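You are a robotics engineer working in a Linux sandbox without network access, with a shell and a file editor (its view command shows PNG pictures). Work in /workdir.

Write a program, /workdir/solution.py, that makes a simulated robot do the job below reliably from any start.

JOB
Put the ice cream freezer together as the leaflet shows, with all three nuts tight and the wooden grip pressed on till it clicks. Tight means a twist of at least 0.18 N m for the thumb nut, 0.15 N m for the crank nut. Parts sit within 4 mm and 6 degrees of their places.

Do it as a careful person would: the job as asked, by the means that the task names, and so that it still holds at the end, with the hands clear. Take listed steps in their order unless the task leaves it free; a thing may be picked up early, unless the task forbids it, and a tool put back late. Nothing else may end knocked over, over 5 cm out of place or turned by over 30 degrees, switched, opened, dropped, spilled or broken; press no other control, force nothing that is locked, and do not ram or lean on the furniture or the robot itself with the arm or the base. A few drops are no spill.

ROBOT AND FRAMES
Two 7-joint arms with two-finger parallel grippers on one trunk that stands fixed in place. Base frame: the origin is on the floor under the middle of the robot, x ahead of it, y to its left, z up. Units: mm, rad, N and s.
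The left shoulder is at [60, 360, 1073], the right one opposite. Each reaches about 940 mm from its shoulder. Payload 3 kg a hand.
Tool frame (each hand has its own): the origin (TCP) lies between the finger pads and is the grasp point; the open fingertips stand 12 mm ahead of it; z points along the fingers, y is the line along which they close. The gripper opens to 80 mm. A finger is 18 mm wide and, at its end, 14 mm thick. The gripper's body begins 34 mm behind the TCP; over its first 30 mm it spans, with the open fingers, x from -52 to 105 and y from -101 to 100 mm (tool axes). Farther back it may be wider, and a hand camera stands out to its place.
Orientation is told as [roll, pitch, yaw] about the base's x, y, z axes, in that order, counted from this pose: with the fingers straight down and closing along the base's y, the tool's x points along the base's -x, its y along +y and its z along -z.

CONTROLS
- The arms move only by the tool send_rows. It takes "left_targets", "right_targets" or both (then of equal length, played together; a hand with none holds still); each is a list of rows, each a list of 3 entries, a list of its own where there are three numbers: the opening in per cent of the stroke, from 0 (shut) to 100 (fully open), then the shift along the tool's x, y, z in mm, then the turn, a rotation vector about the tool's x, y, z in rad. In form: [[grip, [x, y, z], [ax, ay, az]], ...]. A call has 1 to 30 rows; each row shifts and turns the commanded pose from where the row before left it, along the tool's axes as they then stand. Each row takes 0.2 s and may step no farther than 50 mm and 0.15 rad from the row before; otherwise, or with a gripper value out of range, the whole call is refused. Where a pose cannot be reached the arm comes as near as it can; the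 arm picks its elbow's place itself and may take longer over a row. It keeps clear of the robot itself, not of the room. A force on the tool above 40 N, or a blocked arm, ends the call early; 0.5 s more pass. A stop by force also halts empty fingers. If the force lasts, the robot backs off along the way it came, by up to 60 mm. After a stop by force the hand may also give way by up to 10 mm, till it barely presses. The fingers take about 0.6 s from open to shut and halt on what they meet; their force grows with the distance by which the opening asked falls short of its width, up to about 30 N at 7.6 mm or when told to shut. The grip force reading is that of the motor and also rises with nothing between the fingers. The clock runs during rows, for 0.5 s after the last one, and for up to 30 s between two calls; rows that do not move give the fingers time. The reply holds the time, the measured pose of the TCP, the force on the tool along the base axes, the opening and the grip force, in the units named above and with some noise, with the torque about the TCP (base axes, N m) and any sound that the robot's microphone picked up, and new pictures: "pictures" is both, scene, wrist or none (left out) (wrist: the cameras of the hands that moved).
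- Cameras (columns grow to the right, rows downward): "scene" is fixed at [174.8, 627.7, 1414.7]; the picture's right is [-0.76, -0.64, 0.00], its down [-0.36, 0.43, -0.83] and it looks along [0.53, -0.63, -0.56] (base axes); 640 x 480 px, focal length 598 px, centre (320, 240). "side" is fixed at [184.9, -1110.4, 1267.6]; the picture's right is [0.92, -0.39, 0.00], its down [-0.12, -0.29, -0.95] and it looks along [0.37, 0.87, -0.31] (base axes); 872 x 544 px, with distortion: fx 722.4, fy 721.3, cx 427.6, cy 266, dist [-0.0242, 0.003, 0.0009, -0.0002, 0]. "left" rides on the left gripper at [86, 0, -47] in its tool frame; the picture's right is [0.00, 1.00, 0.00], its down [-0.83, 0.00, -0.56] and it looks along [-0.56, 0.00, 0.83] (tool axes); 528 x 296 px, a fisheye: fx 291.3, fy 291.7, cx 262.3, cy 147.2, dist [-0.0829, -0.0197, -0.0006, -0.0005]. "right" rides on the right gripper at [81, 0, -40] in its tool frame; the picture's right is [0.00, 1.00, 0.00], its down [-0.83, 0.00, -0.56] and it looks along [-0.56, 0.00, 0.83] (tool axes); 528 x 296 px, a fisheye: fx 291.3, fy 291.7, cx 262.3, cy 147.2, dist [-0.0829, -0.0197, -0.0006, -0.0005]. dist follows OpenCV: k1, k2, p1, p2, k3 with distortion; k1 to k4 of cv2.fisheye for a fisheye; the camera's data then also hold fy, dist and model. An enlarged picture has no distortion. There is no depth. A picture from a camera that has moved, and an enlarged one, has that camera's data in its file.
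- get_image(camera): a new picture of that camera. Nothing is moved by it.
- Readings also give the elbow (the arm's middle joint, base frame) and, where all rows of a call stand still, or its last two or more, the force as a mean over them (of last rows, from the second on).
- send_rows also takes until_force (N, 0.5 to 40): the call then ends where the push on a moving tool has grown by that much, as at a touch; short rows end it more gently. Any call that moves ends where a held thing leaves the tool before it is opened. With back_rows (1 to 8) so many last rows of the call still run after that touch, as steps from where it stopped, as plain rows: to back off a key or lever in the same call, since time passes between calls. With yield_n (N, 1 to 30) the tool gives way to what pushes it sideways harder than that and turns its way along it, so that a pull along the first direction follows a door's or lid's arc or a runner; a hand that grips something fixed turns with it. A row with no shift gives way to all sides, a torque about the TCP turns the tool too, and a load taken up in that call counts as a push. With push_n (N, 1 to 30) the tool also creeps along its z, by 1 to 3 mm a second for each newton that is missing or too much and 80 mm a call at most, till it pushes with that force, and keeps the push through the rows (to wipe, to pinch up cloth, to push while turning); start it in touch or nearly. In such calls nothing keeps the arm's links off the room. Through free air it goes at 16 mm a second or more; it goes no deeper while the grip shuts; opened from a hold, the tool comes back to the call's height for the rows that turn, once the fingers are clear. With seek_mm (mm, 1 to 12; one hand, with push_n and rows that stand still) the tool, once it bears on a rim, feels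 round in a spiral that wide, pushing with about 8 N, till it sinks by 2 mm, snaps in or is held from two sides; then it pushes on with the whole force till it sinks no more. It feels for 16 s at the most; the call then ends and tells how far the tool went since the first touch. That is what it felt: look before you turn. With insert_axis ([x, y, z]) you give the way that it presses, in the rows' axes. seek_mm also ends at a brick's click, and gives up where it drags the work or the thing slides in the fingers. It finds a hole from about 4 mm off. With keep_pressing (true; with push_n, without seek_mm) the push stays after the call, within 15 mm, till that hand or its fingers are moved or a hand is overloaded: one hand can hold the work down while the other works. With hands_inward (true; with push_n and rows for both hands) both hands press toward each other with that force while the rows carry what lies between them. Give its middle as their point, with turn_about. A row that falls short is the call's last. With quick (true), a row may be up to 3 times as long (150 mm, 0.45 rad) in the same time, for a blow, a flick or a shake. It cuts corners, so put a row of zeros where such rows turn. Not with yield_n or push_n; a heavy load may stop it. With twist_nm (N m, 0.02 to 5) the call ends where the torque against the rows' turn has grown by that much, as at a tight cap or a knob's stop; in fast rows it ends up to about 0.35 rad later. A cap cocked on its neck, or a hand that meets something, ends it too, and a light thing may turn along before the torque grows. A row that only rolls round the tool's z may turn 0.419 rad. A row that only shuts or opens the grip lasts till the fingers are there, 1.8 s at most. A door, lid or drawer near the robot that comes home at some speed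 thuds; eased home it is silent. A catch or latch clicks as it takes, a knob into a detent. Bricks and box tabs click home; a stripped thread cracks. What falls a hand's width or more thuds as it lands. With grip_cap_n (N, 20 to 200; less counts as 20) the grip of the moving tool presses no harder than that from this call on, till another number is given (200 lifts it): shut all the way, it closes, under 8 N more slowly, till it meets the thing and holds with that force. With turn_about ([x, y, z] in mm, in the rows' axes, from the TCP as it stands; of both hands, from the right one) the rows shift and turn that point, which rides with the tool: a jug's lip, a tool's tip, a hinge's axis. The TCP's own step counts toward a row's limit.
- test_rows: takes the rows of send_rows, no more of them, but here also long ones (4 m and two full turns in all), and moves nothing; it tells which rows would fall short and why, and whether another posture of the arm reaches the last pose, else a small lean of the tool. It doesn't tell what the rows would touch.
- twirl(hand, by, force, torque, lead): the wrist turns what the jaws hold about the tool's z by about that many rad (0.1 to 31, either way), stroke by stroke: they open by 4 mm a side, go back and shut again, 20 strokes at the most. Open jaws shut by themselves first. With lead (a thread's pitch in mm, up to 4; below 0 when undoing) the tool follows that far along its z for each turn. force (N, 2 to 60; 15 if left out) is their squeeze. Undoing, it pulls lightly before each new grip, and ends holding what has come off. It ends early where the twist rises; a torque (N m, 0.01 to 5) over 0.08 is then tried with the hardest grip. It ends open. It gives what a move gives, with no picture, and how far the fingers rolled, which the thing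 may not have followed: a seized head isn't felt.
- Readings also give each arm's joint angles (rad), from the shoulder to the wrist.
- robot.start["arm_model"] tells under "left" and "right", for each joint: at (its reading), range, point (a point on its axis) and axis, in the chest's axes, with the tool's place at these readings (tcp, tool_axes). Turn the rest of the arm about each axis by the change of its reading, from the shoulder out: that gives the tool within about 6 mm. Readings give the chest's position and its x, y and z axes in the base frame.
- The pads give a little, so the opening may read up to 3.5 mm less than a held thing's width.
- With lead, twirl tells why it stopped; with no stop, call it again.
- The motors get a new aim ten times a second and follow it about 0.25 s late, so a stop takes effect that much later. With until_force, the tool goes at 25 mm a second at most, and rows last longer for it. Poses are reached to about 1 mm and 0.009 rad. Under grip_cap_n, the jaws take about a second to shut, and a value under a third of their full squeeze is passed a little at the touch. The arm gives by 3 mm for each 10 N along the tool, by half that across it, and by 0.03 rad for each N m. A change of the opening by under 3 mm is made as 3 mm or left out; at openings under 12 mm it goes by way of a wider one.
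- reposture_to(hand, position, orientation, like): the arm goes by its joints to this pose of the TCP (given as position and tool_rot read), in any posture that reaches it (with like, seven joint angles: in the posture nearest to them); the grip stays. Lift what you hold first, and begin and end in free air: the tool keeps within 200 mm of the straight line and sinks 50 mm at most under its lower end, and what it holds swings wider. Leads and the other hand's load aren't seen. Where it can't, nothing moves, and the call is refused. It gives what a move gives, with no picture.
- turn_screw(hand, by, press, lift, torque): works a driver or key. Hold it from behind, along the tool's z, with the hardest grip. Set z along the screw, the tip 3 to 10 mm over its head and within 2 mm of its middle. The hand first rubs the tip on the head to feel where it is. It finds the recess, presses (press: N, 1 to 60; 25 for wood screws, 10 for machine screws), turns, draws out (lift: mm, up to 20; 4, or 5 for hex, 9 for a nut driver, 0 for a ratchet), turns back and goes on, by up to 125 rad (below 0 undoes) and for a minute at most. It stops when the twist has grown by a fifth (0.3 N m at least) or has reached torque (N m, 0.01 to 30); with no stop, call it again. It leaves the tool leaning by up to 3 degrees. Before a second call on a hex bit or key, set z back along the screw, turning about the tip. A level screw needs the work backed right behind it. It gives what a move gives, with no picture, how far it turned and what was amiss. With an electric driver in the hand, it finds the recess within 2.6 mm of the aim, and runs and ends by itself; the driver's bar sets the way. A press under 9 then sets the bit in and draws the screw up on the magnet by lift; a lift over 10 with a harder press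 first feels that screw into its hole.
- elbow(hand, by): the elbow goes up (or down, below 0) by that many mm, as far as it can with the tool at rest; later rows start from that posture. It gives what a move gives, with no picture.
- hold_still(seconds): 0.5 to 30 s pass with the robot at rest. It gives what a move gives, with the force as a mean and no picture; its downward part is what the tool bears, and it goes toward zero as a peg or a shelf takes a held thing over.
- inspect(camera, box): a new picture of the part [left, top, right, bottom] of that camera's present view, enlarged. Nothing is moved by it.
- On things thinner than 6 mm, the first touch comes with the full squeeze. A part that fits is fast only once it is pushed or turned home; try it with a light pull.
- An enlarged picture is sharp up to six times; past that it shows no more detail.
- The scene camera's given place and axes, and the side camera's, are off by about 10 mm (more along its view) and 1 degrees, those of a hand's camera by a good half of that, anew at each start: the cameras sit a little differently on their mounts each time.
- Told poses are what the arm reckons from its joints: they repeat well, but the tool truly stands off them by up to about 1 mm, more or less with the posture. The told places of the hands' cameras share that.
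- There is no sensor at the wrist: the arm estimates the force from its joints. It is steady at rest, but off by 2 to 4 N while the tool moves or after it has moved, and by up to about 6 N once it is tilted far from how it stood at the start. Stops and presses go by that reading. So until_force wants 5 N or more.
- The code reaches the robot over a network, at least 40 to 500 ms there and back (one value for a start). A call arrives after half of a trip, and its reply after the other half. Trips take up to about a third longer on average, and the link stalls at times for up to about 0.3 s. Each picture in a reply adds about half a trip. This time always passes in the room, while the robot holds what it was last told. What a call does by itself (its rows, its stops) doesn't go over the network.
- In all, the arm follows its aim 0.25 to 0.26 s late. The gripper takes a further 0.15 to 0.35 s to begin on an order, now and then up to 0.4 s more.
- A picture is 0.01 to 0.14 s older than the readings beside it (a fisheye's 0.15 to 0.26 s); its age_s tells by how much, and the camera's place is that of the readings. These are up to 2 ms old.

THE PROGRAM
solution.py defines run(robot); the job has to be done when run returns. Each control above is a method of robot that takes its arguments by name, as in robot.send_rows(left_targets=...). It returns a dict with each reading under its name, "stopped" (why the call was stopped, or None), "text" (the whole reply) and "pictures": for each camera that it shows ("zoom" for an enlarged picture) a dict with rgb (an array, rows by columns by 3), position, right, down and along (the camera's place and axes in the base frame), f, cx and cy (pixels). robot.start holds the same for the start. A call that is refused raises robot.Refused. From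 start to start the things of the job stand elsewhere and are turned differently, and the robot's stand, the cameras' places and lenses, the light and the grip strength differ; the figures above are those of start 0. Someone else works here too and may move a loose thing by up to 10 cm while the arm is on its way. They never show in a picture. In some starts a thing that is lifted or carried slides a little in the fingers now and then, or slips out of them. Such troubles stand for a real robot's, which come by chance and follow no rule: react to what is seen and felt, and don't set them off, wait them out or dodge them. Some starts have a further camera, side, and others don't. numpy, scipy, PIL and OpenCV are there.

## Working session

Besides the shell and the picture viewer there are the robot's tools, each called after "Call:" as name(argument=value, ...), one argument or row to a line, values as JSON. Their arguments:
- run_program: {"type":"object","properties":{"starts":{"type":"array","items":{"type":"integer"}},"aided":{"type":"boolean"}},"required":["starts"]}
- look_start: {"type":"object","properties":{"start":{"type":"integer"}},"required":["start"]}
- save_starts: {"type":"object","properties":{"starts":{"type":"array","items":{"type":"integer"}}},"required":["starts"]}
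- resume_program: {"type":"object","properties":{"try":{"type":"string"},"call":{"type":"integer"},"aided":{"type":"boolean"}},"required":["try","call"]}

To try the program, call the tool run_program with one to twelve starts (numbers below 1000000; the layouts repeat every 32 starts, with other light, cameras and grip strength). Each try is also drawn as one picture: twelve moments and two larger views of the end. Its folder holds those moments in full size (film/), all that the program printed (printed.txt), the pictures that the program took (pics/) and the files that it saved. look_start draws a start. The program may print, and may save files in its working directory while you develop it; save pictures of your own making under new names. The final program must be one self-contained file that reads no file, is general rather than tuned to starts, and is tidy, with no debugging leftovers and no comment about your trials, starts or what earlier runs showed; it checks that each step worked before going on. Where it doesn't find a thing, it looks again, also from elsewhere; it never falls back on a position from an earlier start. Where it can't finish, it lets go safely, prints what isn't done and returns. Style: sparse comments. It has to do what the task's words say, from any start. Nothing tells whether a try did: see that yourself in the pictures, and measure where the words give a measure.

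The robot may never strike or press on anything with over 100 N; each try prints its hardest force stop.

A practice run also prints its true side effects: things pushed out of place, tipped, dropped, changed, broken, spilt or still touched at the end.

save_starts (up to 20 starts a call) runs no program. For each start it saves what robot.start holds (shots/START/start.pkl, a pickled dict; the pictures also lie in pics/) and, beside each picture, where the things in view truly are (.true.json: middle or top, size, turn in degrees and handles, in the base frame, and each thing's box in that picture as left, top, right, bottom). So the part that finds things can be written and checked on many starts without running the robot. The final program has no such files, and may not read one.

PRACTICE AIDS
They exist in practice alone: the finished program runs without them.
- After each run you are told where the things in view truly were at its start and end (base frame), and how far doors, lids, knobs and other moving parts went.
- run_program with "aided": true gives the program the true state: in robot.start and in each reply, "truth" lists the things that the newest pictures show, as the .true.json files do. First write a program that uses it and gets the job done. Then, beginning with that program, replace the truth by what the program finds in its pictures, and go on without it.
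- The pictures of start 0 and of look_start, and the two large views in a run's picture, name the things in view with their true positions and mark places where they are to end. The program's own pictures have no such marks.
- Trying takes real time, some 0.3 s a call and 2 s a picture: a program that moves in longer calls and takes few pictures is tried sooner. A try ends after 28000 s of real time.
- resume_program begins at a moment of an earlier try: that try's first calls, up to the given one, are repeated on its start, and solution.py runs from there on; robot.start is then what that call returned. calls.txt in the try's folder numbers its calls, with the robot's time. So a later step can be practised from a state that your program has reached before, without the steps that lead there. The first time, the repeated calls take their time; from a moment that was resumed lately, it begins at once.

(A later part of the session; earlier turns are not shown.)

```bash
cd /workdir; cat src/e_hand.py; cat dev/z_debug.py
```

```text
# ---------------------------------------------------------------- hands

class Trouble(Exception):
    """A step did not work out."""


class Link:
    """The robot, with its latest readings and all that it has heard."""

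    def __init__(self, robot):
        self.robot, self.readings, self.heard = robot, dict(robot.start), ''

    def call(self, control, **arguments):
        try:
            reply = getattr(self.robot, control)(**arguments)
        except self.robot.Refused as refusal:
            raise Trouble(f'the robot refuses: {refusal}') from refusal
        self.readings.update(reply)
        self.heard += str(reply.get('heard', ''))
        return reply


BODY_BOXES = np.array([[(-22, -101, -50), (22, 101, -34)], [(-33, -101, -105), (33, 101, -50)],
                       [(30, -16, -110), (106, 16, -34)], [(-53, -30, -92), (-32, 30, -54)],
                       [(-88, -50, -150), (50, 50, -105)], [(-50, -50, -260), (50, 50, -150)]])


def hand_boxes(opening):
    gap = opening / 2
    fingers = [[(-9, gap, -6), (9, gap + 15, 12)], [(-9, -gap - 15, -6), (9, -gap, 12)],
               [(-10, gap + 8, -36), (10, gap + 26, -6)], [(-10, -gap - 26, -36), (10, -gap - 8, -6)]]
    return np.vstack([fingers, BODY_BOXES])


def box_distance(boxes, T, P):
    P = apply(inv(T), P)
    P = P[norm(P[:, :2], axis=1) < 136, None]
    return norm(np.maximum(boxes[:, 0] - P, P - boxes[:, 1]).clip(0), axis=2).min(initial=30)


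@lru_cache(maxsize=None)
def spares(hold, shape):
    """Whether the open hand comes into the hold without touching the shape."""
    poses = [shifted(hold.T, hold.way_out(hold.T) * distance) for distance in (0, 15, 30)]
    return min(box_distance(hand_boxes(hold.opening), T, shape.skin) for T in poses) > 1.5


@lru_cache(maxsize=None)
def righted(hold, part, upside_down):
    """The stance that the hold can turn a fallen part to: upright or nearly, or first on its side."""
    x, y, _ = np.cross(hold.T[:3, 1], UP)
    heading = np.arctan2(y, x) + pi * (hold.T[:3, 2] @ [x, y, 0] < 0)
    for k in range(3):
        stance = part.tipped(heading, pi / 2 * upside_down + k * SLANT)
        T = stance @ hold.T
        if T[2, 3] - extent(-T[2, :3], hold.opening) > 1.5 and lean_of(T) > pi - 1.1:
            return stance
    return None


def extent(way, opening):
    """How far the hand stands out from the TCP along a direction in the tool's axes."""
    return (hand_boxes(opening) * way).max(1).sum(1).max()


class Hand:
    def __init__(self, link, name):
        self.link, self.name, self.side = link, name, 1 if name == 'right' else -1
        self.shoulder = np.array(link.readings['chest position']) + [60, -360 * self.side, 0]
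        self.lens = link.readings['pictures'][name]
        self.mount = Placement(inv(self.T) @ camera_frame(self.lens), [12, 6, 10, 0.008, 0.008, 0.008])
        self.jaws, self.still = 80.0, True
        self.load = self.hold = self.carried = None

    def reading(self, name):
        return np.array(self.link.readings[f'{self.name}_{name}'], float)

    @property
    def T(self):
        R = Rotation.from_euler('xyz', self.reading('tool_rot')).as_matrix()
        return frame(R @ DOWNWARD, self.reading('position'))

    def coordinates(self, T):
        """Position, swing off the vertical, and the yaw on the branch that the wrist can take."""
        R = T[:3, :3] @ DOWNWARD
        yaw, middle = yaw_of(R), self.easy_yaw(T)
        return np.r_[T[:3, 3], turn_of(R @ spin(-yaw * UP)), middle + wrap(yaw - middle)]

    def easy_yaw(self, T):
        x, y, _ = T[:3, 3] - self.shoulder
        return np.arctan2(y, x) + self.side * pi / 4

    def wrist(self, T):
        axis = T[:3, 2]
        flange = T[:3, 3] - 207 * axis
        inward = np.cross(axis, np.cross(self.shoulder - flange, axis))
        return flange + 88 * inward / norm(inward)

    def strain(self, T):
        """Zero for an easy pose, growing toward the limits of the arm and infinite past them."""
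        stretch = norm(self.wrist(T) - self.shoulder)
        twist = abs(self.coordinates(T)[6] - self.easy_yaw(T))
        if stretch > 716 or twist > 2.55:
            return np.inf
        return max(0, stretch - 670) / 3 + 10 * max(0, twist - 1.8) + twist

    def clearance(self, T, opening, P):
        """The room between the points or the wall and the hand at pose T, with its wrist and forearm."""
        wrist = self.wrist(T)
        axle = np.cross(T[:3, 2], wrist - T[:3, 3]) / 88
        if T[2, 3] - extent(-T[2, :3], opening) < TABLE + 1.5 or wrist[2] - 55 - 45 * abs(axle[2]) < TABLE:
            return 0.0
        P = P[(norm(P[:, :2] - T[:2, 3], axis=1) < 400) & (P[:, 2] > T[2, 3] - 110)]
        housing = off_line(P, wrist - 85 * axle, wrist + 85 * axle).min(initial=99) - 62
        forearm = off_line(P, wrist, self.shoulder + 200 * UP).min(initial=99) - 55
        flank = max(T[1, 3] + extent(T[1, :3], opening), wrist[1] + 62 + 55 * abs(axle[1]))
        return min(box_distance(hand_boxes(opening), T, P), housing, forearm, WALL_Y - flank)

    def rows(self, steps):
        return [[self.jaws / 0.8, step[:3, 3].tolist(), turn_of(step[:3, :3]).tolist()] for step in steps]

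    def send(self, rows, **options):
        """Tells whether the rows were stopped, which is trouble unless the options ask for it."""
        self.still = False
        for k in range(0, len(rows), 30):
            stop = self.link.call('send_rows', **{self.name + '_targets': rows[k:k + 30]}, **options)['stopped']
            if self.load and not self.holding:
                raise Trouble(f'the {self.load.part.name} slipped out of the fingers')
            if stop and not options:
                raise Trouble(stop)
            if stop:
                return True
        return False

    def between(self, start, goal, pace):
        """Poses on the way, which begins and ends gently."""
        a = self.coordinates(start)
        way = self.coordinates(goal) - a
        n = 1 + int(max(norm(way[:3]) / pace, (norm(way[3:6]) + abs(way[6])) / 0.09))
        t = np.arange(1, n + 1)[:, None] / n
        return [frame(spin(c[3:6]) @ spin(UP * c[6]) @ DOWNWARD, c[:3]) for c in a + way * t * t * (3 - 2 * t)]

    def route(self, goals, pace):
        poses = [self.T]
        for goal in goals:
            poses += self.between(poses[-1], goal, pace)
        return self.rows([inv(a) @ b for a, b in zip(poses, poses[1:])])

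    def miss(self, T):
        step = inv(self.T) @ T
        return np.hypot(norm(step[:3, 3]), 70 * norm(turn_of(step[:3, :3])))

    def go(self, *poses, within=2.0, pace=30):
        for _ in range(4):
            self.send(self.route(poses, pace))
            poses = poses[-1:]
            if self.miss(poses[0]) < within:
                return
        if self.miss(poses[0]) > within + 2:
            raise Trouble(f'the {self.name} hand falls short of its aim')

    def feel(self, T, force=7):
        """Goes slowly toward T; tells whether it touched something."""
        return self.send(self.route([T], 6), until_force=force)

    def twist(self, opening, angle, sink, pace=0.4):
        """Rows that set the fingers, and then roll through the angle while the tool goes down by `sink`."""
        self.jaws, n = opening, 1 + int(abs(angle) / pace)
        return self.rows([np.eye(4)] + [upright(z=sink / n, yaw=angle / n)] * n)

    def bears(self, twist):
        """Whether what lies between the fingers withstands the twist."""
        reply = self.link.call('twirl', hand=self.name, by=0.8, force=60, torque=twist, lead=0.1)
        return 'torque asked' in (reply['stopped'] or '')

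    def grip(self, opening):
        self.jaws = min(opening, 80)
        self.send(self.rows([np.eye(4)]))

    @property
    def holding(self):
        width = self.hold.width
        return max(1.5, width - 4) < self.reading('opening') < width + 3

    def raise_elbow(self):
        """Brings the elbow back up where it has swung out to the side."""
        if abs(self.reading('joint angles')[2]) > 0.6:
            self.link.call('elbow', hand=self.name, by=200)

    def rest(self):
        if not self.still:
            self.link.call('hold_still', seconds=0.5)
            self.still = True

    def view(self, box):
        self.rest()
        picture = self.link.call('inspect', camera=self.name, box=[int(v) for v in box])['pictures']['zoom']
        view = View(picture, self.mount)
        view.covers.append((fingers_shape(self.reading('opening'))[0], view.tool))
        return view

    def look(self, P, margin):
        """An enlarged view of the points. Enlargements are square, so a strip sets their size."""
        self.rest()
        v = apply(inv(self.T @ self.mount.T), P)
        u = (v[:, :2] / v[:, 2:].clip(20)).clip(-1.1, 1.1)
        middle = ((u.min(0) + u.max(0)) / 2).clip((-0.9, -0.5), (0.9, 0.5))
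        half = max(0.15, abs(u - middle).max() + margin / v[:, 2].mean())
        u = middle + [(-half, -0.02), (half, 0.02)]
        r = norm(u, axis=1, keepdims=True) + 1e-9
        t, (k1, k2) = np.arctan(r), self.lens['dist'][:2]
        u = u / r * t * (1 + k1 * t ** 2 + k2 * t ** 4) * self.lens['f'] + [self.lens['cx'], self.lens['cy']]
        rows, columns = self.lens['rgb'].shape[:2]
        row = np.clip(u[:, 1].mean(), 6, rows - 6)
        return self.view([max(u[0, 0], 0), row - 6, min(u[1, 0], columns), row + 6])

    def view_fingers(self):
        return self.view([90, 230, 434, 296])

    def find_camera(self, views):
        """Finds the camera's true seat from views of the open fingers; gives the sights that tie it down."""
        edges = fingers_shape(80)[1]
        shifts = grid(spread(14, 1), spread(14, 1), spread(40, 2)) @ self.mount.guess[:3, :3].T
        dark, bright = grid([9], [-47.5, -43, 43, 47.5], [-4, 7]), grid([9], [-52, 52], [-4, 1, 6])
        score = 0
        for view in views:
            score += match(view, view.edge_maps(2), edges, view.tool, -shifts @ view.tool[:3, :3].T)
            for P, sign in ((bright, 1), (dark, -1)):
                u = np.round(view.project(apply(view.tool, P - shifts[:, None]))).astype(int).clip(0, view.size - 1)
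                score += sign * np.log(view.soft.mean(2))[u[..., 1], u[..., 0]].mean(1)
        self.mount.offset[:3] = shifts[score.argmax()]
        sights = [Sight(view, edges, Placement(np.eye(4), np.zeros(6)), riding=True) for view in views]
        fit(sights, [self.mount], (6, 4, 3, 2.5))
        return sights




# ================================================================ debug hooks
import pickle, time, traceback
np.set_printoptions(precision=2, suppress=True, linewidth=200)
_J = {}
_LOG = None
_print = print
def print(*a, **k):
    _print(*a, **k)
    if 'file' not in k: _say('!!!', *a)
def _p(T): return f'[{T[0,3]:.1f} {T[1,3]:.1f} {T[2,3]:.1f} y{np.degrees(yaw_of(T)):.1f} l{np.degrees(lean_of(T)):.1f}]'
def _t(T): return _p(T @ frame(DOWNWARD))
def _say(*a):
    j = _J.get('j'); print(f"{j.link.readings['clock']:.0f} c{_J.get('n',0)}" if j else '', *a, file=_LOG, flush=True)
def _wrap(cls, name, before=None, after=None):
    f = getattr(cls, name)
    def g(self, *a, **k):
        if before: before(self, *a, **k)
        r = f(self, *a, **k)
        if after: after(self, r, *a, **k)
        return r
    setattr(cls, name, g)
def _call(self, r, control, **k):
    _J['n'] = _J.get('n', 0) + 1
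    if r.get('heard'): _say('   HEARD', r['heard'])
    if r.get('stopped') and 'until_force' not in k and 'twist_nm' not in k and control != 'twirl': _say('   STOP', r['stopped'][:150])
    if control != 'inspect':
        x = [l[:300] for l in r['text'].split('\n') if not l.startswith(('left_','right_','chest','clock','stopped in row','heard','stops so far')) and l.strip() and 'joints allow' not in l]
        if x: _say('   TEXT', x)
_wrap(Link, 'call', after=_call)
_wrap(Job, 'attempt', lambda s, name, step: (_J.update(j=s), _say('=====', name, time.strftime('%H:%M:%S'), round(time.process_time())), _snap(s)))
def _snap(s):
    st = dict(things=[(t.T, t.seat, t.lost) for t in s.things], site=s.site, mounts=[(h.mount.guess, h.mount.offset) for h in s.hands], jaws=[h.jaws for h in s.hands], lens=[{k: v for k, v in h.lens.items() if k != 'rgb'} for h in s.hands])
    pickle.dump(st, open(f"state{_J.get('n',0)}.pkl", 'wb'))
_wrap(Bench, 'get_bearings', after=lambda s, r: [_say(h.name, h.mount.offset * [1,1,1,100,100,100]) for h in s.hands])
_wrap(Bench, 'search', lambda s, *a: _J.pop('best', 0), after=lambda s, r, t, v, st: _say('search', t.part.name, 'LOST' if t.lost else _p(t.T), round(_J.pop('best', 0), 2)))
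_wrap(Handler, 'take', lambda s, h, t, o: _say('take', h.name, t.part.name, _p(t.T), 'tool', _t(t.T @ o.T)), lambda s, r, h, t, o: _say('  held', h.reading('opening'), h.reading('contact_force'), _p(o.T @ h.carried)))
_wrap(Handler, 'set_down', after=lambda s, r, h, p: _say('set down', _p(p)))
_wrap(Bench, 'study', after=lambda s, r, t: _say('studied', t.part.name, 'LOST' if t.lost else _p(t.T)))
_wrap(Handler, 'fetch', lambda s, t: _say('fetch', _p(t.T)), lambda s, r, t: _say('fetched', _p(t.T)))
_wrap(Handler, 'make_room', lambda s, t: _say('make room', t.part.name))
_wrap(Handler, 'drag_tub', after=lambda s, r, p: _say('dragged', r, 'site', _p(s.site), 'tub', _p(s.tub.T)))
_wrap(Job, 'take_aim', after=lambda s, r, h, j, turn: _say('  in hand', _p(h.hold.T @ h.carried), 'goals', *[_p(j.goal(turn, g)) for g in j.guides]))
_wrap(Hand, 'feel', lambda s, T, *a: _J.update(f0=s.reading('contact_force')), lambda s, r, T, *a: _say('  feel', 'TOUCH' if r else 'free', _t(s.T), 'off', s.T[:3, 3] - T[:3, 3], 'F', s.reading('contact_force') - _J['f0'], 'o', s.reading('opening')))
_wrap(Hand, 'raise_elbow', lambda s: _say('  elbow', s.name, s.reading('elbow'), s.reading('joint angles')[[0, 2]]) if abs(s.reading('joint angles')[2]) > 0.6 else 0)
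def _emax(self, r, control, **k):
    for n in ('left', 'right'):
        if n + '_elbow' in r: _J['e' + n] = max(_J.get('e' + n, 0), abs(r[n + '_elbow'][1]))
    if 'twist_nm' in k: _J['tw'] = _J.get('tw', '') + ('S' if r.get('stopped') else '.')
_wrap(Link, 'call', after=_emax)
_wrap(Job, 'tighten', after=lambda s, r, *a: _say('  tightened', _J.pop('tw', ''), 'elbows', _J.get('eleft'), _J.get('eright')))
_wrap(Bench, 'find', after=lambda s, r, t: _say('  tub at', _p(t.T)) if t is s.tub else 0)
_wrap(Hand, 'bears', after=lambda s, r, t: _say('  bears', t, r, _t(s.T)))
_wrap(Job, 'confirm', after=lambda s, r, j: _say('  confirmed', (j.thing.T - j.goal(0))[:3, 3], _p(j.thing.T)))
_wrap(Job, 'press_grip', after=lambda s, r: _say('  pressed', s.link.heard))
_locate, _recognise = locate, recognise
def recognise(view, part, T, others, *a):
    _J['quiet'] = True; r = _recognise(view, part, T, others, *a); _J['quiet'] = False
    _J['best'] = max(_J.get('best', 0), r[1]); return r
def locate(views, shape, T, pivot, reach, turns, slack, riding=False, behind=(), **kw):
    r = _locate(views, shape, T, pivot, reach, turns, slack, riding, behind, **kw)
    if not _J.get('quiet'):
        name = ([t.part.name for t in _J['j'].things if t.part.shape is shape] + ['assembly'])[0]; k = _J['k'] = _J.get('k', 0) + 1
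        d = apply(r[0] @ inv(T), pivot) - pivot
        _say(f"  fit{k} {name}{' (held)' if riding else ''} agree {r[1]:.2f} shift", d, 'turn', np.degrees(turn_of((r[0] @ inv(T))[:3, :3])))
        ims = []
        for v in views:
            W = (v.tool if riding else np.eye(4)) @ r[0]; im = v.rgb[..., ::-1].copy()
            P = apply(W, v.outline(shape, W)[0]); P = P[~v.covered(P, behind)]
            for q in v.project(P):
                if abs(q).max() < 3000: cv2.circle(im, tuple(np.round(q * 16).astype(int)), 14, (0, 255, 0), -1, cv2.LINE_AA, 4)
            ims.append(im)
        cv2.imwrite(f'fit{k:03d}.jpg', np.hstack(ims))
        if SAVE: pickle.dump(dict(name=name, T=T, pivot=pivot, reach=reach, turns=turns, slack=slack, riding=riding, result=r, behind=[([t.part.name for t in _J['j'].things if t.part.shape is s][0], G) for s, G in behind],
            views=[dict(png=cv2.imencode('.jpg', v.rgb, [1, 97])[1], f=v.f, centre=v.centre, tool=v.tool, mount=v.mount.T, opening=v.opening, load=v.covers[1][1] if len(v.covers) > 1 else None) for v in views], held=[h.load.part.name for h in _J['j'].hands if h.load]), open(f'fit{k:03d}.pkl', 'wb'))
    return r
_wrap(Hand, 'view', after=lambda s, r, box: setattr(r, 'opening', s.reading('opening')))
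SAVE = False
def run(robot):
    global _LOG
    _LOG = open('log.txt', 'w'); _J['t0'] = time.time()
    try:
        if RESUME:
            st = pickle.loads(RESUME[0]); robot.start['pictures'] = {n: dict(l, rgb=np.zeros((296, 528, 3))) for n, l in zip(('left', 'right'), st['lens'])}
            for k, v in robot.hold_still(seconds=0.5).items():
                if k != 'pictures': robot.start[k] = v
        j = Job(robot)
        if RESUME:
            for t, (T, seat, lost) in zip(j.things, st['things']): t.T, t.seat, t.lost = T, seat, lost
            for h, (g, o), jaws in zip(j.hands, st['mounts'], st['jaws']): h.mount = Placement(g, h.mount.slack); h.mount.offset = o; h.jaws = jaws
            j.site = st['site']; steps = list(j.steps())[RESUME[1]:RESUME[2]]; j.steps = lambda: steps
        j.work(); _say('END')
    except Exception:
        print(traceback.format_exc()[-600:])
```

```bash
cd /workdir; cat src/d_parts.py; ls runs | tail -30; ls runs/046* | head -40
```

```text
# ---------------------------------------------------------------- parts

# Least and greatest brightness, redness and yellowness.
WOOD = (-2, 0.15, -0.3), (0.8, 0.7, 0.33)
BRASS = (-1.2, -0.15, 0.3), (1.2, 0.5, 3)
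RED = (-2, 0.6, -3), (1, 3, -0.3)
BLACK = (-5, -0.3, -0.3), (-0.55, 0.3, 0.3)
STEEL = (-1.5, -0.2, -0.25), (2, 0.2, 0.25)
BARE = (-1.2, -0.16, -0.16), (0.42, 0.16, 0.16)


class Part:
    """A kind of thing. It looks the same after a turn by `period`; 0 stands for round.

    Its tint has at least the share `fill` in what is seen within `blot` mm of its `heart`. The `holds`
    are fit for mounting it, the `pinches` only for moving it about, and `falls` are the ways it may lie.
    """

    def __init__(self, name, shape, period, tint, heart, blot, holds, pinches=(), falls=(), fill=0.4):
        self.name, self.shape, self.period, self.tint, self.fill = name, shape, period, tint, fill
        self.heart, self.blot, self.holds, self.pinches = np.array(heart, float), blot, holds, list(pinches)
        self.stances = [self.tipped(*fall) for fall in ((0, 0), *falls)]

    def tipped(self, heading, angle):
        """Its pose on level ground, with the heart over the origin, when tipped toward the heading."""
        R = spin([0, angle, 0]) @ spin(-heading * UP)
        x, y, _ = R @ self.heart
        return frame(R, (-x, -y, -(self.shape.skin @ R[2]).min()))

    def settled(self, T):
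        """The pose in which it comes to rest on the table, when let go at T."""
        lean = min(map(lean_of, self.stances), key=lambda lean: abs(lean - lean_of(T)))
        axis = np.cross(T[:3, 2], UP)
        R = spin(axis / (norm(axis) + 1e-9) * (lean_of(T) - lean)) @ T[:3, :3]
        return frame(R, (*T[:2, 3], TABLE - (self.shape.skin @ R[2]).min()))

    def radius(self, T):
        return norm((self.shape.skin - self.heart) @ T[:2, :3].T, axis=1).max()

    def period_in(self, T):
        return self.period if abs(T[2, 2]) > 0.9 else 2 * pi


class Hold:
    """A pose of the tool in a part's frame, and the width between the pads."""

    def __init__(self, T, width, pinch=False):
        self.T, self.width, self.opening, self.pinch = T, width, min(width + 16, 80), pinch

    def way_out(self, T):
        return -T[:3, 2] if self.pinch else UP


COMPASS = np.arange(24) * pi / 12
TILTS = 0, 0.3, -0.3, 0.55, -0.55
SLANT = pi / 24


def poses_round(x, z, offset, yaws, tilts):
    return [tool_pose((x - s * np.sin(a), s * np.cos(a), z), a, tilt)
            for a in yaws for s in {offset, -offset} for tilt in tilts]


def holds_at(x, z, width, offset=0.0, yaws=COMPASS, tilts=TILTS):
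    return [Hold(T, width) for T in poses_round(x, z, offset, yaws, tilts)]


def pinches_at(x, z, width, offset=0.0, yaws=COMPASS):
    return [Hold(backed(T, 6), width, True) for T in poses_round(x, z, offset, yaws, spread(pi, SLANT))]


def pinches_endwise(x, z, width):
    return [Hold(backed(frame(spin(UP * a) @ spin([roll, 0, 0]), (x, 0, z)), 8), width, True)
            for a in COMPASS for roll in (pi / 2, -pi / 2)]


def nut_part(name, shape, tint, width):
    return Part(name, shape, 0, tint, (0, 0, 10), 9, holds_at(0, 15, width, tilts=[0]),
                pinches_at(0, 12.5, width) + pinches_at(0, 3.5, width) + pinches_endwise(0, 8, 16),
                [(0, pi / 2), (0, pi)])


STAVES = [(k + 0.5) * pi / 8 + half for k in range(-3, 3) for half in (0, pi)]
ACROSS = dict(yaws=(0, pi), tilts=TILTS[:3])
TUB = Part('tub', tub_shape(), pi, WOOD, (0, 0, 90), 85, holds_at(0, 127, 9.5, 77, STAVES, [0])
           + holds_at(104, 134, 27.6, **ACROSS) + holds_at(-104, 134, 27.6, **ACROSS), fill=0.2)
CAN = Part('can', can_shape(), 0, STEEL, (0, 0, 60), 25, holds_at(0, 106, 3.6, 40),
           pinches_at(0, 104, 3.6, 40)
           + [Hold(backed(T, 27), 75.5, True) for T in poses_round(0, 59, 0, COMPASS, (pi / 2, -pi / 2))],
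           [(0, pi / 2)])
DASHER = Part('dasher', dasher_shape(), pi / 2, STEEL, (0, 0, 60), 36, holds_at(0, 152, 11.5),
              pinches_at(0, 135, 11.5), [(pi / 4, pi / 2), (0, pi / 2)])
LID = Part('lid', lid_shape(), 0, STEEL, (0, 0, 11), 25, holds_at(0, 32, 29.2), pinches_at(0, 24, 29.2))
BRIDGE = Part('bridge', bridge_shape(), pi, RED, (0, 0, 30), 12,
              holds_at(-30, 32, 23.5, yaws=[0]) + holds_at(30, 32, 23.5, yaws=[pi]),
              pinches_at(0, 36, 29.2) + pinches_at(0, 41, 29.2) + pinches_at(0, 45, 29.2)
              + pinches_endwise(-32, 29, 7.2) + pinches_endwise(32, 29, 7.2), [(pi / 2, pi / 2)])
CRANK = Part('crank arm', crank_shape(), 2 * pi, RED, (38, 0, 8), 8, holds_at(26, 14.5, 15.4, 0, [pi], TILTS[:3]),
             pinches_at(42, 12, 15.4, yaws=(0, pi)) + pinches_at(80, 27, 7.9), [(pi / 2, pi / 2), (-pi / 2, pi / 2)])
PIN_HOLDS = holds_at(80, 31, 7.9, 0, [pi], (0.4, 0.5)) + holds_at(80, 31, 7.9, 0, [0], (-0.5, -0.8))
THUMB_NUT = nut_part('thumb nut', nut_shape(5.8, 12.9, 12.05), BRASS, 25.2)
CRANK_NUT = nut_part('crank nut', nut_shape(5.5, 14.4, 14), BLACK, 29)
GRIP = Part('wooden grip', grip_shape(), 0, WOOD, (0, 0, 26), 9, holds_at(0, 28, 26.1, tilts=[0]),
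            pinches_at(0, 28, 26.1) + pinches_endwise(0, 21.5, 43), [(0, 1.48)])


class Thing:
    """A part in the room. `seat` is its place in the tub's frame, once it is mounted.

    It is `doubtful` where it was found anew from afar, and `last` is then where it was known to be.
    """

    def __init__(self, part):
        self.part, self.lost, self.doubtful = part, True, False
        self.T = self.last = self.seat = None

    @property
    def skin(self):
        return apply(self.T, self.part.shape.skin)

    @property
    def top(self):
        return self.skin[:, 2].max()

    @property
    def on_table(self):
        return self.skin[:, 2].min() < TABLE + 10

    @property
    def fallen(self):
        return lean_of(self.T) > 0.5

    @property
    def heart(self):
        return apply(self.T, self.part.heart)


def skins(things):
    return np.vstack([NOTHING] + [thing.skin for thing in things])


037_start65
037_start66
037_start67
037_start68
037_start72
037_start78
037_start79
037_start83
037_start88
037_start91
038_start66
039_start66
040_start66
041_start66
042_start66
043_start72
044_start72
045_start72
046_start102
046_start103
046_start105
046_start108
046_start112
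046_start116
046_start118
046_start121
046_start122
046_start125
046_start126
046_start127
runs/046_start102:
calls.txt
film
film.png
fit001.jpg
fit002.jpg
fit003.jpg
fit004.jpg
fit005.jpg
fit006.jpg
fit007.jpg
fit008.jpg
fit009.jpg
fit010.jpg
fit011.jpg
fit012.jpg
fit013.jpg
fit014.jpg
fit015.jpg
fit016.jpg
fit017.jpg
fit018.jpg
fit019.jpg
fit020.jpg
fit021.jpg
fit022.jpg
fit023.jpg
fit024.jpg
fit025.jpg
fit026.jpg
fit027.jpg
fit028.jpg
fit029.jpg
fit030.jpg
fit031.jpg
fit032.jpg
fit033.jpg
fit034.jpg
fit035.jpg
fit036.jpg
```

```bash
cd /workdir/runs/046_start126; ls | grep -v -e fit -e state; head -c 1500 calls.txt; echo; grep -n -i -e "force" -e "stop" calls.txt | grep -v until_force | head -20; cat printed.txt
```

```text
calls.txt
film
film.png
log.txt
pics
printed.txt
solution.py
1 0.3 s inspect
2 0.9 s inspect
3 2.6 s send_rows
4 4.1 s send_rows
5 6.2 s send_rows
6 7.6 s hold_still
7 8.0 s inspect
8 8.6 s inspect
9 13.8 s send_rows
10 15.2 s hold_still
11 15.6 s inspect
12 16.2 s inspect
13 30.2 s send_rows
14 32.7 s send_rows
15 34.0 s hold_still
16 34.4 s inspect
17 41.6 s send_rows
18 43.3 s send_rows
19 44.7 s hold_still
20 45.1 s inspect
21 52.4 s send_rows
22 54.5 s send_rows
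23 58.8 s send_rows
24 60.2 s hold_still
25 60.5 s inspect
26 67.7 s send_rows
27 69.4 s send_rows
28 70.8 s hold_still
29 71.2 s inspect
30 108.3 s send_rows
31 111.2 s send_rows
32 112.6 s hold_still
33 113.0 s inspect
34 122.8 s send_rows
35 124.2 s hold_still
36 124.6 s inspect
37 126.6 s send_rows
38 128.0 s hold_still
39 128.4 s inspect
40 130.1 s send_rows
41 131.7 s send_rows
42 132.8 s send_rows
43 133.9 s send_rows
44 135.0 s send_rows
45 136.1 s send_rows
46 137.6 s send_rows
47 140.4 s send_rows
48 142.1 s send_rows
49 143.6 s send_rows
50 145.1 s send_rows
51 149.8 s send_rows
52 153.9 s send_rows
53 155.3 s hold_still
54 155.7 s inspect
55 162.8 s send_rows
56 168.1 s send_rows
57 169.2 s send_rows
58 170.6 s hold_still
59 171.0 s inspect
60 173.1 s send_rows
61 174.5 s hold_still
62 174.9 s inspect
63 176.8 s send_rows
64 178.0 s send_rows
65 179.1 s send_rows
66 180.2 s send_rows
67 183.3 s send_rows
68 184.4 s send_rows
69 185.6 s send_rows
70 186.7 s send_rows
71 187.8 s send_rows
72 189.3 s send_rows
73 192.4 s send_rows
74 193.9 s send_rows
75 195.9 s s
While mounting the thumb nut: the thumb nut is not where it was expected.
```

```bash
cd /workdir/runs/046_start126; grep -v -e "fit[0-9]" log.txt | cut -c1-220 | sed -n 1,200p
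```

```text
0 c0 ===== finding the parts 06:36:20 1
15 c12 search tub [735.7 17.2 740.1 y-99.6 l0.0] 0.85
71 c29 search bridge [835.8 -306.0 740.0 y-76.0 l0.0] 0.92
71 c29 search lid [805.6 418.3 740.0 y-0.0 l0.0] 0.9
71 c29 search can [885.1 270.2 740.0 y-0.0 l0.0] 0.92
71 c29 search crank arm [688.3 -161.9 740.0 y-84.7 l0.0] 0.89
71 c29 search thumb nut [611.5 -177.6 740.0 y0.0 l0.0] 0.97
71 c29 search thumb nut [604.3 -122.8 740.0 y0.0 l0.0] 0.96
71 c29 search dasher [678.2 270.9 740.0 y6.0 l0.0] 0.9
71 c29 search wooden grip [752.2 -377.7 740.0 y0.0 l0.0] 0.91
71 c29 search crank nut [666.6 -326.8 740.0 y0.0 l0.0] 0.96
71 c29 left [ 4.64 -1.87 -9.1  -1.06 -0.56 -0.12]
71 c29 right [ 1.64  1.64  0.29  0.12 -0.16  0.93]
71 c29 ===== drawing the tub within reach 06:41:26 54
113 c33 take right thumb nut [603.9 -124.5 740.0 y-0.0 l0.0] tool [603.9 -124.5 755.0 y60.0 l0.0]
132 c41   feel free [603.0 -125.1 756.4 y60.3 l0.2] off [ 0.18 -0.72  0.76] F [-2.7 -0.6  1.7] o 41.0
138 c46   held 25.1 [ 1.5 -0.2 -2. ] [0.2 0.4 -0.3 y0.0 l0.3]
142 c48   feel TOUCH [609.0 -256.2 755.8 y60.1 l0.4] off [-0.72 -0.71  6.54] F [2.1 1.  1.6] o 24.9
145 c50 set down [610.0 -255.0 740.0 y-0.0 l0.0]
155 c54   tub at [736.9 16.8 740.3 y-99.8 l0.0]
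155 c54 take right tub [736.9 16.8 740.3 y-99.8 l0.0] tool [665.1 44.5 867.4 y68.9 l0.0]
183 c67   feel free [664.4 42.5 867.0 y69.0 l0.2] off [-0.12 -0.45  0.12] F [-0.2  0.7 -0.3] o 25.9
189 c72   held 10.6 [-1.9 -0.1 -0.8] [-0.4 -2.2 -1.6 y-0.1 l1.0]
196 c75   elbow right [ 282.9 -286.2 1300. ] [0.11 0.63]
197 c76    TEXT ['right hand out of reach, approached as far as the arm can: row 1']
208 c80 search tub [660.2 40.7 740.1 y-83.0 l0.0] 0.86
208 c80   tub at [660.2 40.7 740.1 y-83.0 l0.0]
208 c80 dragged True site [660.0 40.0 740.0 y-82.6 l0.0] tub [660.2 40.7 740.1 y-83.0 l0.0]
208 c80 ===== mounting the can 06:44:02 69
216 c83 take left can [884.9 270.0 740.0 y-0.0 l0.0] tool [844.9 270.0 846.0 y-90.0 l0.0]
243 c95   feel free [841.8 269.8 846.7 y-89.8 l0.5] off [-0.19 -0.   -0.13] F [-0.4  0.9  2.7] o 19.2
248 c99   held 3.6 [-0.3  0.  -0.5] [-0.5 0.1 -0.3 y0.3 l0.3]
257 c107   in hand [-1.0 1.2 -0.6 y0.5 l0.1] goals [659.9 40.9 761.2 y7.2 l0.0]
269 c113   feel TOUCH [621.0 35.4 867.0 y-83.4 l0.2] off [-0.12  0.25  3.3 ] F [-0.1 -0.8  1.5] o 3.6
279 c121   confirmed [-0.58  0.51  0.08] [659.4 41.4 761.2 y-82.8 l0.0]
279 c121 ===== mounting the dasher 06:45:38 78
288 c124 take left dasher [678.1 270.9 739.9 y6.2 l0.1] tool [678.2 270.8 891.9 y-23.8 l0.1]
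310 c135   feel free [678.2 269.7 892.3 y-23.9 l0.3] off [ 0.14 -0.34  0.05] F [-0.1  1.2  2.7] o 27.3
312 c137   held 11.5 [ 0.5 -1.1  0.9] [0.4 -0.5 -0.1 y-0.1 l0.1]
324 c145   in hand [-0.1 -0.4 -0.1 y-0.3 l0.3] goals [659.6 40.8 763.7 y-52.9 l0.0]
337 c151   feel free [659.5 42.4 975.4 y-82.2 l0.5] off [-0.02  0.68 -0.45] F [ 0.  -1.5  0.7] o 11.5
341 c152   feel TOUCH [659.6 40.9 915.6 y-82.6 l0.3] off [ 0.08 -0.82  3.75] F [0.4 0.3 1.2] o 11.5
352 c160   confirmed [-0.18 -1.04  0.06] [659.5 39.7 763.8 y-142.7 l0.1]
352 c160 ===== mounting the lid 06:47:20 86
362 c163 take left lid [805.7 418.3 740.1 y-0.0 l0.0] tool [805.7 418.3 772.1 y-45.0 l0.0]
389 c172   feel free [805.1 416.5 773.4 y-45.0 l0.3] off [ 0.37 -0.6   0.42] F [-1.   0.7  1.5] o 44.8
395 c177   held 28.7 [ 0.5 -0.7  0. ] [0.8 -0.8 0.5 y-0.0 l0.0]
407 c187   in hand [1.2 -1.1 -0.3 y-0.0 l0.2] goals [659.1 40.0 871.4 y-22.9 l0.0] [659.3 41.2 871.4 y-22.9 l0.0]
420 c193   feel free [659.1 41.2 943.6 y-68.0 l0.2] off [ 0.59 -0.16 -0.09] F [ 1.1  0.3 -1.4] o 28.7
422 c194   feel free [658.7 42.4 923.8 y-68.0 l0.1] off [-0.08 -0.23  0.17] F [ 1.  -0.7  1.2] o 28.7
423 c195   feel free [658.5 43.4 913.5 y-68.0 l0.1] off [-0.28  0.77 -0.13] F [ 0.2  1.1 -0.6] o 28.7
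434 c203   confirmed [ 0.29 -0.68 -0.37] [659.6 40.6 871.0 y-82.9 l0.4]
434 c203 ===== mounting the bridge 06:50:00 103
446 c207 take right bridge [835.7 -306.0 740.1 y-76.0 l0.0] tool [842.9 -335.1 772.1 y104.0 l0.0]
470 c218   feel free [842.6 -333.1 772.0 y103.6 l0.0] off [-0.37  0.78 -0.49] F [ 0.6 -1.1  1. ] o 39.6
474 c221   held 23.8 [ 0.5 -2.2  0. ] [0.1 0.1 0.2 y-0.2 l0.1]
485 c231   in hand [-0.0 -0.4 0.3 y0.1 l0.6] goals [659.6 38.0 875.7 y-83.1 l0.0] [660.3 39.2 875.4 y-83.1 l0.0]
496 c236   feel free [663.1 9.0 938.5 y97.1 l0.7] off [-0.28  0.45 -0.26] F [2.5 0.6 0.7] o 23.8
498 c237   feel free [664.2 9.5 936.0 y96.7 l0.3] off [ 0.12 -0.22  0.6 ] F [0.1 0.  1.1] o 23.8
500 c238   feel free [664.7 9.4 907.3 y96.9 l0.3] off [ 0.62 -0.32  3.9 ] F [-0.5 -3.6  5.6] o 23.8
510 c246   confirmed [ 0.81 -0.38 -0.24] [661.2 38.8 875.1 y-83.2 l0.0]
510 c246 ===== mounting the thumb nut 06:52:05 112
521 c249 take right thumb nut [611.4 -177.8 740.0 y0.0 l0.0] tool [611.4 -177.8 755.0 y105.0 l0.0]
540 c255 !!! While mounting the thumb nut: the thumb nut is not where it was expected.
548 c259   elbow right [ 189. -347. 1373.] [-0.27  0.61]
549 c260    TEXT ['right hand out of reach, approached as far as the arm can: row 1']
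560 c264 search thumb nut [654.0 -88.1 740.0 y-0.0 l0.0] 0.98
560 c264   tub at [660.2 40.3 740.5 y-82.9 l0.0]
595 c274 studied thumb nut [653.2 -89.1 740.0 y18.7 l0.0]
610 c278 make room thumb nut
610 c278 take left tub [660.3 38.8 740.5 y-83.0 l0.0] tool [647.6 142.1 874.5 y-83.0 l0.0]
636 c287   feel free [648.1 144.4 875.2 y-83.2 l0.1] off [ 0.84 -0.06 -0.05] F [-1.1  0.6 -0.9] o 43.7
643 c292   held 27.9 [-1.3 -1.3 -2.4] [1.6 -0.1 0.1 y-0.1 l0.2]
658 c298 search tub [778.5 157.5 740.1 y-83.9 l0.0] 0.86
658 c298   tub at [778.5 157.5 740.1 y-83.9 l0.0]
658 c298 dragged True site [660.0 40.0 740.0 y-82.6 l0.0] tub [778.5 157.5 740.1 y-83.9 l0.0]
680 c302 take left thumb nut [653.9 -90.0 740.0 y18.7 l0.0] tool [653.9 -90.0 755.0 y-86.3 l0.0]
708 c311   feel free [653.1 -87.8 755.5 y-86.3 l0.2] off [-0.06  0.16 -0.32] F [-0.1  0.4 -0.4] o 40.9
711 c313   held 25.2 [-0.5 -0.2 -0.7] [-0.0 0.2 -0.1 y0.0 l0.3]
716 c315   feel TOUCH [595.5 -150.1 755.9 y-146.1 l0.2] off [0.69 0.03 6.82] F [-0.9  0.9  0.1] o 25.2
720 c317 set down [595.0 -150.0 740.0 y-41.3 l0.0]
731 c321   tub at [778.7 157.6 740.2 y-83.9 l0.0]
731 c321 take left tub [778.7 157.6 740.2 y-83.9 l0.0] tool [767.7 260.9 874.2 y-83.9 l0.0]
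750 c329   feel free [766.9 261.0 874.9 y-83.7 l0.0] off [ 0.24  0.07 -0.03] F [0.4 0.1 0.6] o 44.0
753 c331   held 27.9 [ 2.4 -2.1  0.4] [-1.2 -0.0 -1.0 y0.1 l0.3]
768 c337 search tub [661.6 40.4 740.1 y-81.9 l0.0] 0.84
768 c337   tub at [661.6 40.4 740.1 y-81.9 l0.0]
768 c337 dragged True site [660.0 40.0 740.0 y-82.6 l0.0] tub [661.6 40.4 740.1 y-81.9 l0.0]
787 c341 take left thumb nut [594.9 -151.8 740.0 y-41.3 l0.0] tool [594.9 -151.8 755.0 y-161.3 l0.0]
818 c355   feel free [594.4 -149.4 755.0 y-161.6 l0.2] off [ 0.02  0.1  -0.73] F [-0.2 -1.2  0.9] o 41.0
820 c357   held 25.1 [-0.4 -1.2 -1.1] [-0.1 -0.3 -0.2 y-0.3 l0.2]
833 c365   in hand [0.2 0.1 -0.7 y-0.3 l0.4] goals [675.2 -60.1 888.9 y68.1 l0.0]
843 c371   feel TOUCH [675.6 -60.6 904.1 y-51.6 l0.4] off [ 0.31 -0.29  3.5 ] F [-1.5  0.1  2. ] o 25.1
853 c379   confirmed [-0.44 -0.15 -0.11] [674.7 -60.3 888.8 y-81.9 l0.0]
853 c379 ===== tightening the thumb nut 06:59:44 184
864 c382   feel free [645.5 146.2 875.0 y-81.9 l48.4] off [-0.23  0.32  0.1 ] F [-0.6  1.2 -0.4] o 48.2
883 c391   feel free [674.8 -61.5 902.9 y160.8 l0.0] off [-0.39  0.2  -0.13] F [ 1.4 -1.8 -1.2] o 34.2
977 c412    TEXT ['fingers rolled: 0.803', 'strokes: 1']
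977 c412   bears 0.19 False [675.3 -62.0 902.8 y114.7 l0.1]
1006 c418    TEXT ['fingers rolled: 0.035', 'strokes: 2', 'stopped: the twist at the wrist rose to the torque asked for']
1006 c418   bears 0.19 True [675.4 -61.8 903.4 y148.7 l0.2]
1065 c435   tightened .S.S elbows 419.1 391.3
1065 c435 ===== mounting the thumb nut 07:06:26 185
1070 c438 take right thumb nut [610.3 -256.9 739.9 y-0.0 l0.0] tool [610.3 -256.9 754.9 y60.0 l0.0]
1093 c449   feel free [609.0 -256.5 755.5 y60.1 l0.1] off [-0.33 -0.51 -0.2 ] F [-1.5 -0.3  1.5] o 41.7
1099 c454   held 25.1 [-0.2 -1.2  0.1] [-0.1 -0.2 0.6 y-0.1 l0.1]
1111 c463   in hand [-0.0 0.3 0.1 y-0.1 l0.2] goals [646.1 139.5 888.2 y-7.0 l0.0]
1121 c469   feel TOUCH [646.1 139.2 903.0 y52.9 l0.3] off [-0.04 -0.02  3.89] F [0.5 1.3 1.4] o 25.1
1131 c477   confirmed [ 0.34 -0.08  0.08] [646.5 139.4 888.3 y-82.0 l0.0]
1131 c477 ===== tightening the thumb nut 07:07:41 192
1142 c480   feel free [675.0 -66.4 874.4 y98.1 l48.8] off [0.06 0.23 0.06] F [-0.3 -0.4  1.4] o 48.2
1163 c492   feel free [645.7 140.6 902.9 y-19.1 l0.4] off [-0.29  0.44 -0.11] F [ 0.3 -0.3  2.1] o 34.0
1254 c512    TEXT ['fingers rolled: 0.803', 'strokes: 1']
1254 c512   bears 0.19 False [645.7 140.8 903.6 y-64.9 l0.2]
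1282 c518    TEXT ['fingers rolled: 0.035', 'strokes: 2', 'stopped: the twist at the wrist rose to the torque asked for']
1282 c518   bears 0.19 True [645.4 140.1 902.7 y-23.0 l0.2]
1332 c533   elbow right [ 314.1 -486.9 1233.8] [-0.72  1.07]
1335 c534    TEXT ['right hand out of reach, approached as far as the arm can: row 1']
1347 c537   tightened S.S elbows 419.1 486.9
1347 c537 ===== mounting the crank arm 07:14:28 194
1352 c540 take right crank arm [688.5 -162.0 739.8 y-84.9 l0.0] tool [690.8 -187.9 754.3 y95.1 l0.0]
1372 c548   feel free [690.8 -188.1 754.7 y95.4 l0.1] off [ 0.26 -0.63 -0.23] F [ 1.1  0.5 -1.2] o 31.6
1375 c550   held 15.5 [ 0.6 -2.8  0.8] [0.3 0.1 0.1 y-0.1 l0.0]
1385 c558   in hand [0.1 0.0 0.4 y-0.2 l0.2] goals [659.2 37.4 918.5 y-142.9 l0.0]
1395 c564   feel free [638.5 22.8 947.3 y37.7 l0.2] off [-0.12  1.09  0.61] F [ 0.  -0.1  1.4] o 15.5
1396 c565   feel free [639.6 21.7 932.3 y37.2 l0.5] off [ 0.98 -0.01  3.61] F [-0.5 -0.9  5.5] o 15.5
1406 c573   confirmed [1.1  0.99 0.75] [660.3 38.4 919.2 y-142.1 l6.9]
1406 c573 ===== mounting the crank nut 07:15:39 204
1419 c576 take right crank nut [666.6 -326.7 739.9 y0.0 l0.0] tool [666.6 -326.7 754.9 y15.0 l0.0]
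1438 c586   feel free [666.9 -326.6 754.8 y15.3 l0.4] off [ 0.7  -0.75 -0.27] F [-0.8 -0.1 -1. ] o 44.8
1444 c591   held 29.3 [-1.3 -0.2  0.4] [-0.4 -0.2 0.1 y0.1 l0.3]
1455 c599   in hand [-0.9 0.1 0.6 y0.1 l0.9] goals [659.9 38.1 936.4 y52.0 l0.0]
1465 c605   feel TOUCH [659.7 39.4 950.8 y66.7 l0.9] off [-0.61  0.53  4.  ] F [0.6 0.1 1.2] o 29.3
1474 c613   confirmed [-0.07  0.28  0.04] [659.8 38.4 936.4 y-83.0 l0.0]
1474 c613 ===== tightening the crank nut 07:16:54 210
1496 c621   feel free [597.2 -10.7 925.0 y37.5 l48.6] off [ 0.   -0.31 -0.28] F [1.8 1.6 0.2] o 45.2
1518 c633   feel free [658.8 39.7 950.8 y-96.0 l0.2] off [-0.52 -0.38 -0.55] F [-0.3 -1.3 -0.4] o 37.9
1623 c660    TEXT ['fingers rolled: 0.803', 'strokes: 1']
1623 c660   bears 0.16 False [659.8 40.3 951.7 y-141.8 l0.2]
1636 c664    TEXT ['fingers rolled: 0.803', 'strokes: 1']
1636 c664   bears 0.16 False [659.7 40.1 951.1 y-142.3 l0.0]
1676 c672    TEXT ['fingers rolled: 0.192', 'strokes: 2', 'stopped: the twist at the wrist rose to the torque asked for']
1676 c672   bears 0.16 True [659.6 39.9 951.4 y-123.1 l0.3]
1730 c689   tightened SS..S elbows 419.1 564.0
1739 c695 ===== mounting the wooden grip 07:25:17 223
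1750 c698 take right wooden grip [752.5 -378.1 739.9 y-0.0 l0.0] tool [752.5 -378.1 767.9 y45.0 l0.0]
1769 c706   feel free [751.7 -375.4 769.0 y44.9 l0.3] off [-0.27  0.76  0.4 ] F [ 0.7  1.4 -2.7] o 42.0
1772 c708   held 26.0 [ 1.8 -0.4  1.6] [-0.1 -0.2 -0.4 y0.1 l0.1]
1784 c716   in hand [-0.1 -0.4 -0.4 y0.1 l0.9] goals [596.2 -10.7 931.4 y22.4 l0.0]
1794 c722   feel TOUCH [596.9 -10.3 959.9 y67.1 l0.9] off [0.37 0.23 4.18] F [-1.5 -0.1  1.8] o 26.0
1804 c730   confirmed [0.03 0.03 0.07] [596.8 -11.3 931.6 y-142.6 l0.0]
1804 c730 ===== pressing the wooden grip on 07:26:31 230
1820 c742   feel TOUCH [596.7 -10.2 987.2 y38.1 l0.3] off [-0.02  0.4  11.87] F [ 1.1  0.1 -0.1] o 0.0
1829 c747    HEARD snap
1836 c751   pressed snap
1836 c751 ===== setting the crank as shown 07:27:15 230
1836 c751   elbow right [ 291.2 -372.2 1303.9] [-0.39  1.19]
1838 c752    TEXT ['right hand out of reach, approached as far as the arm can: row 1']
1848 c756   tub at [659.6 40.0 740.2 y-81.9 l0.1]
1875 c765 END
```

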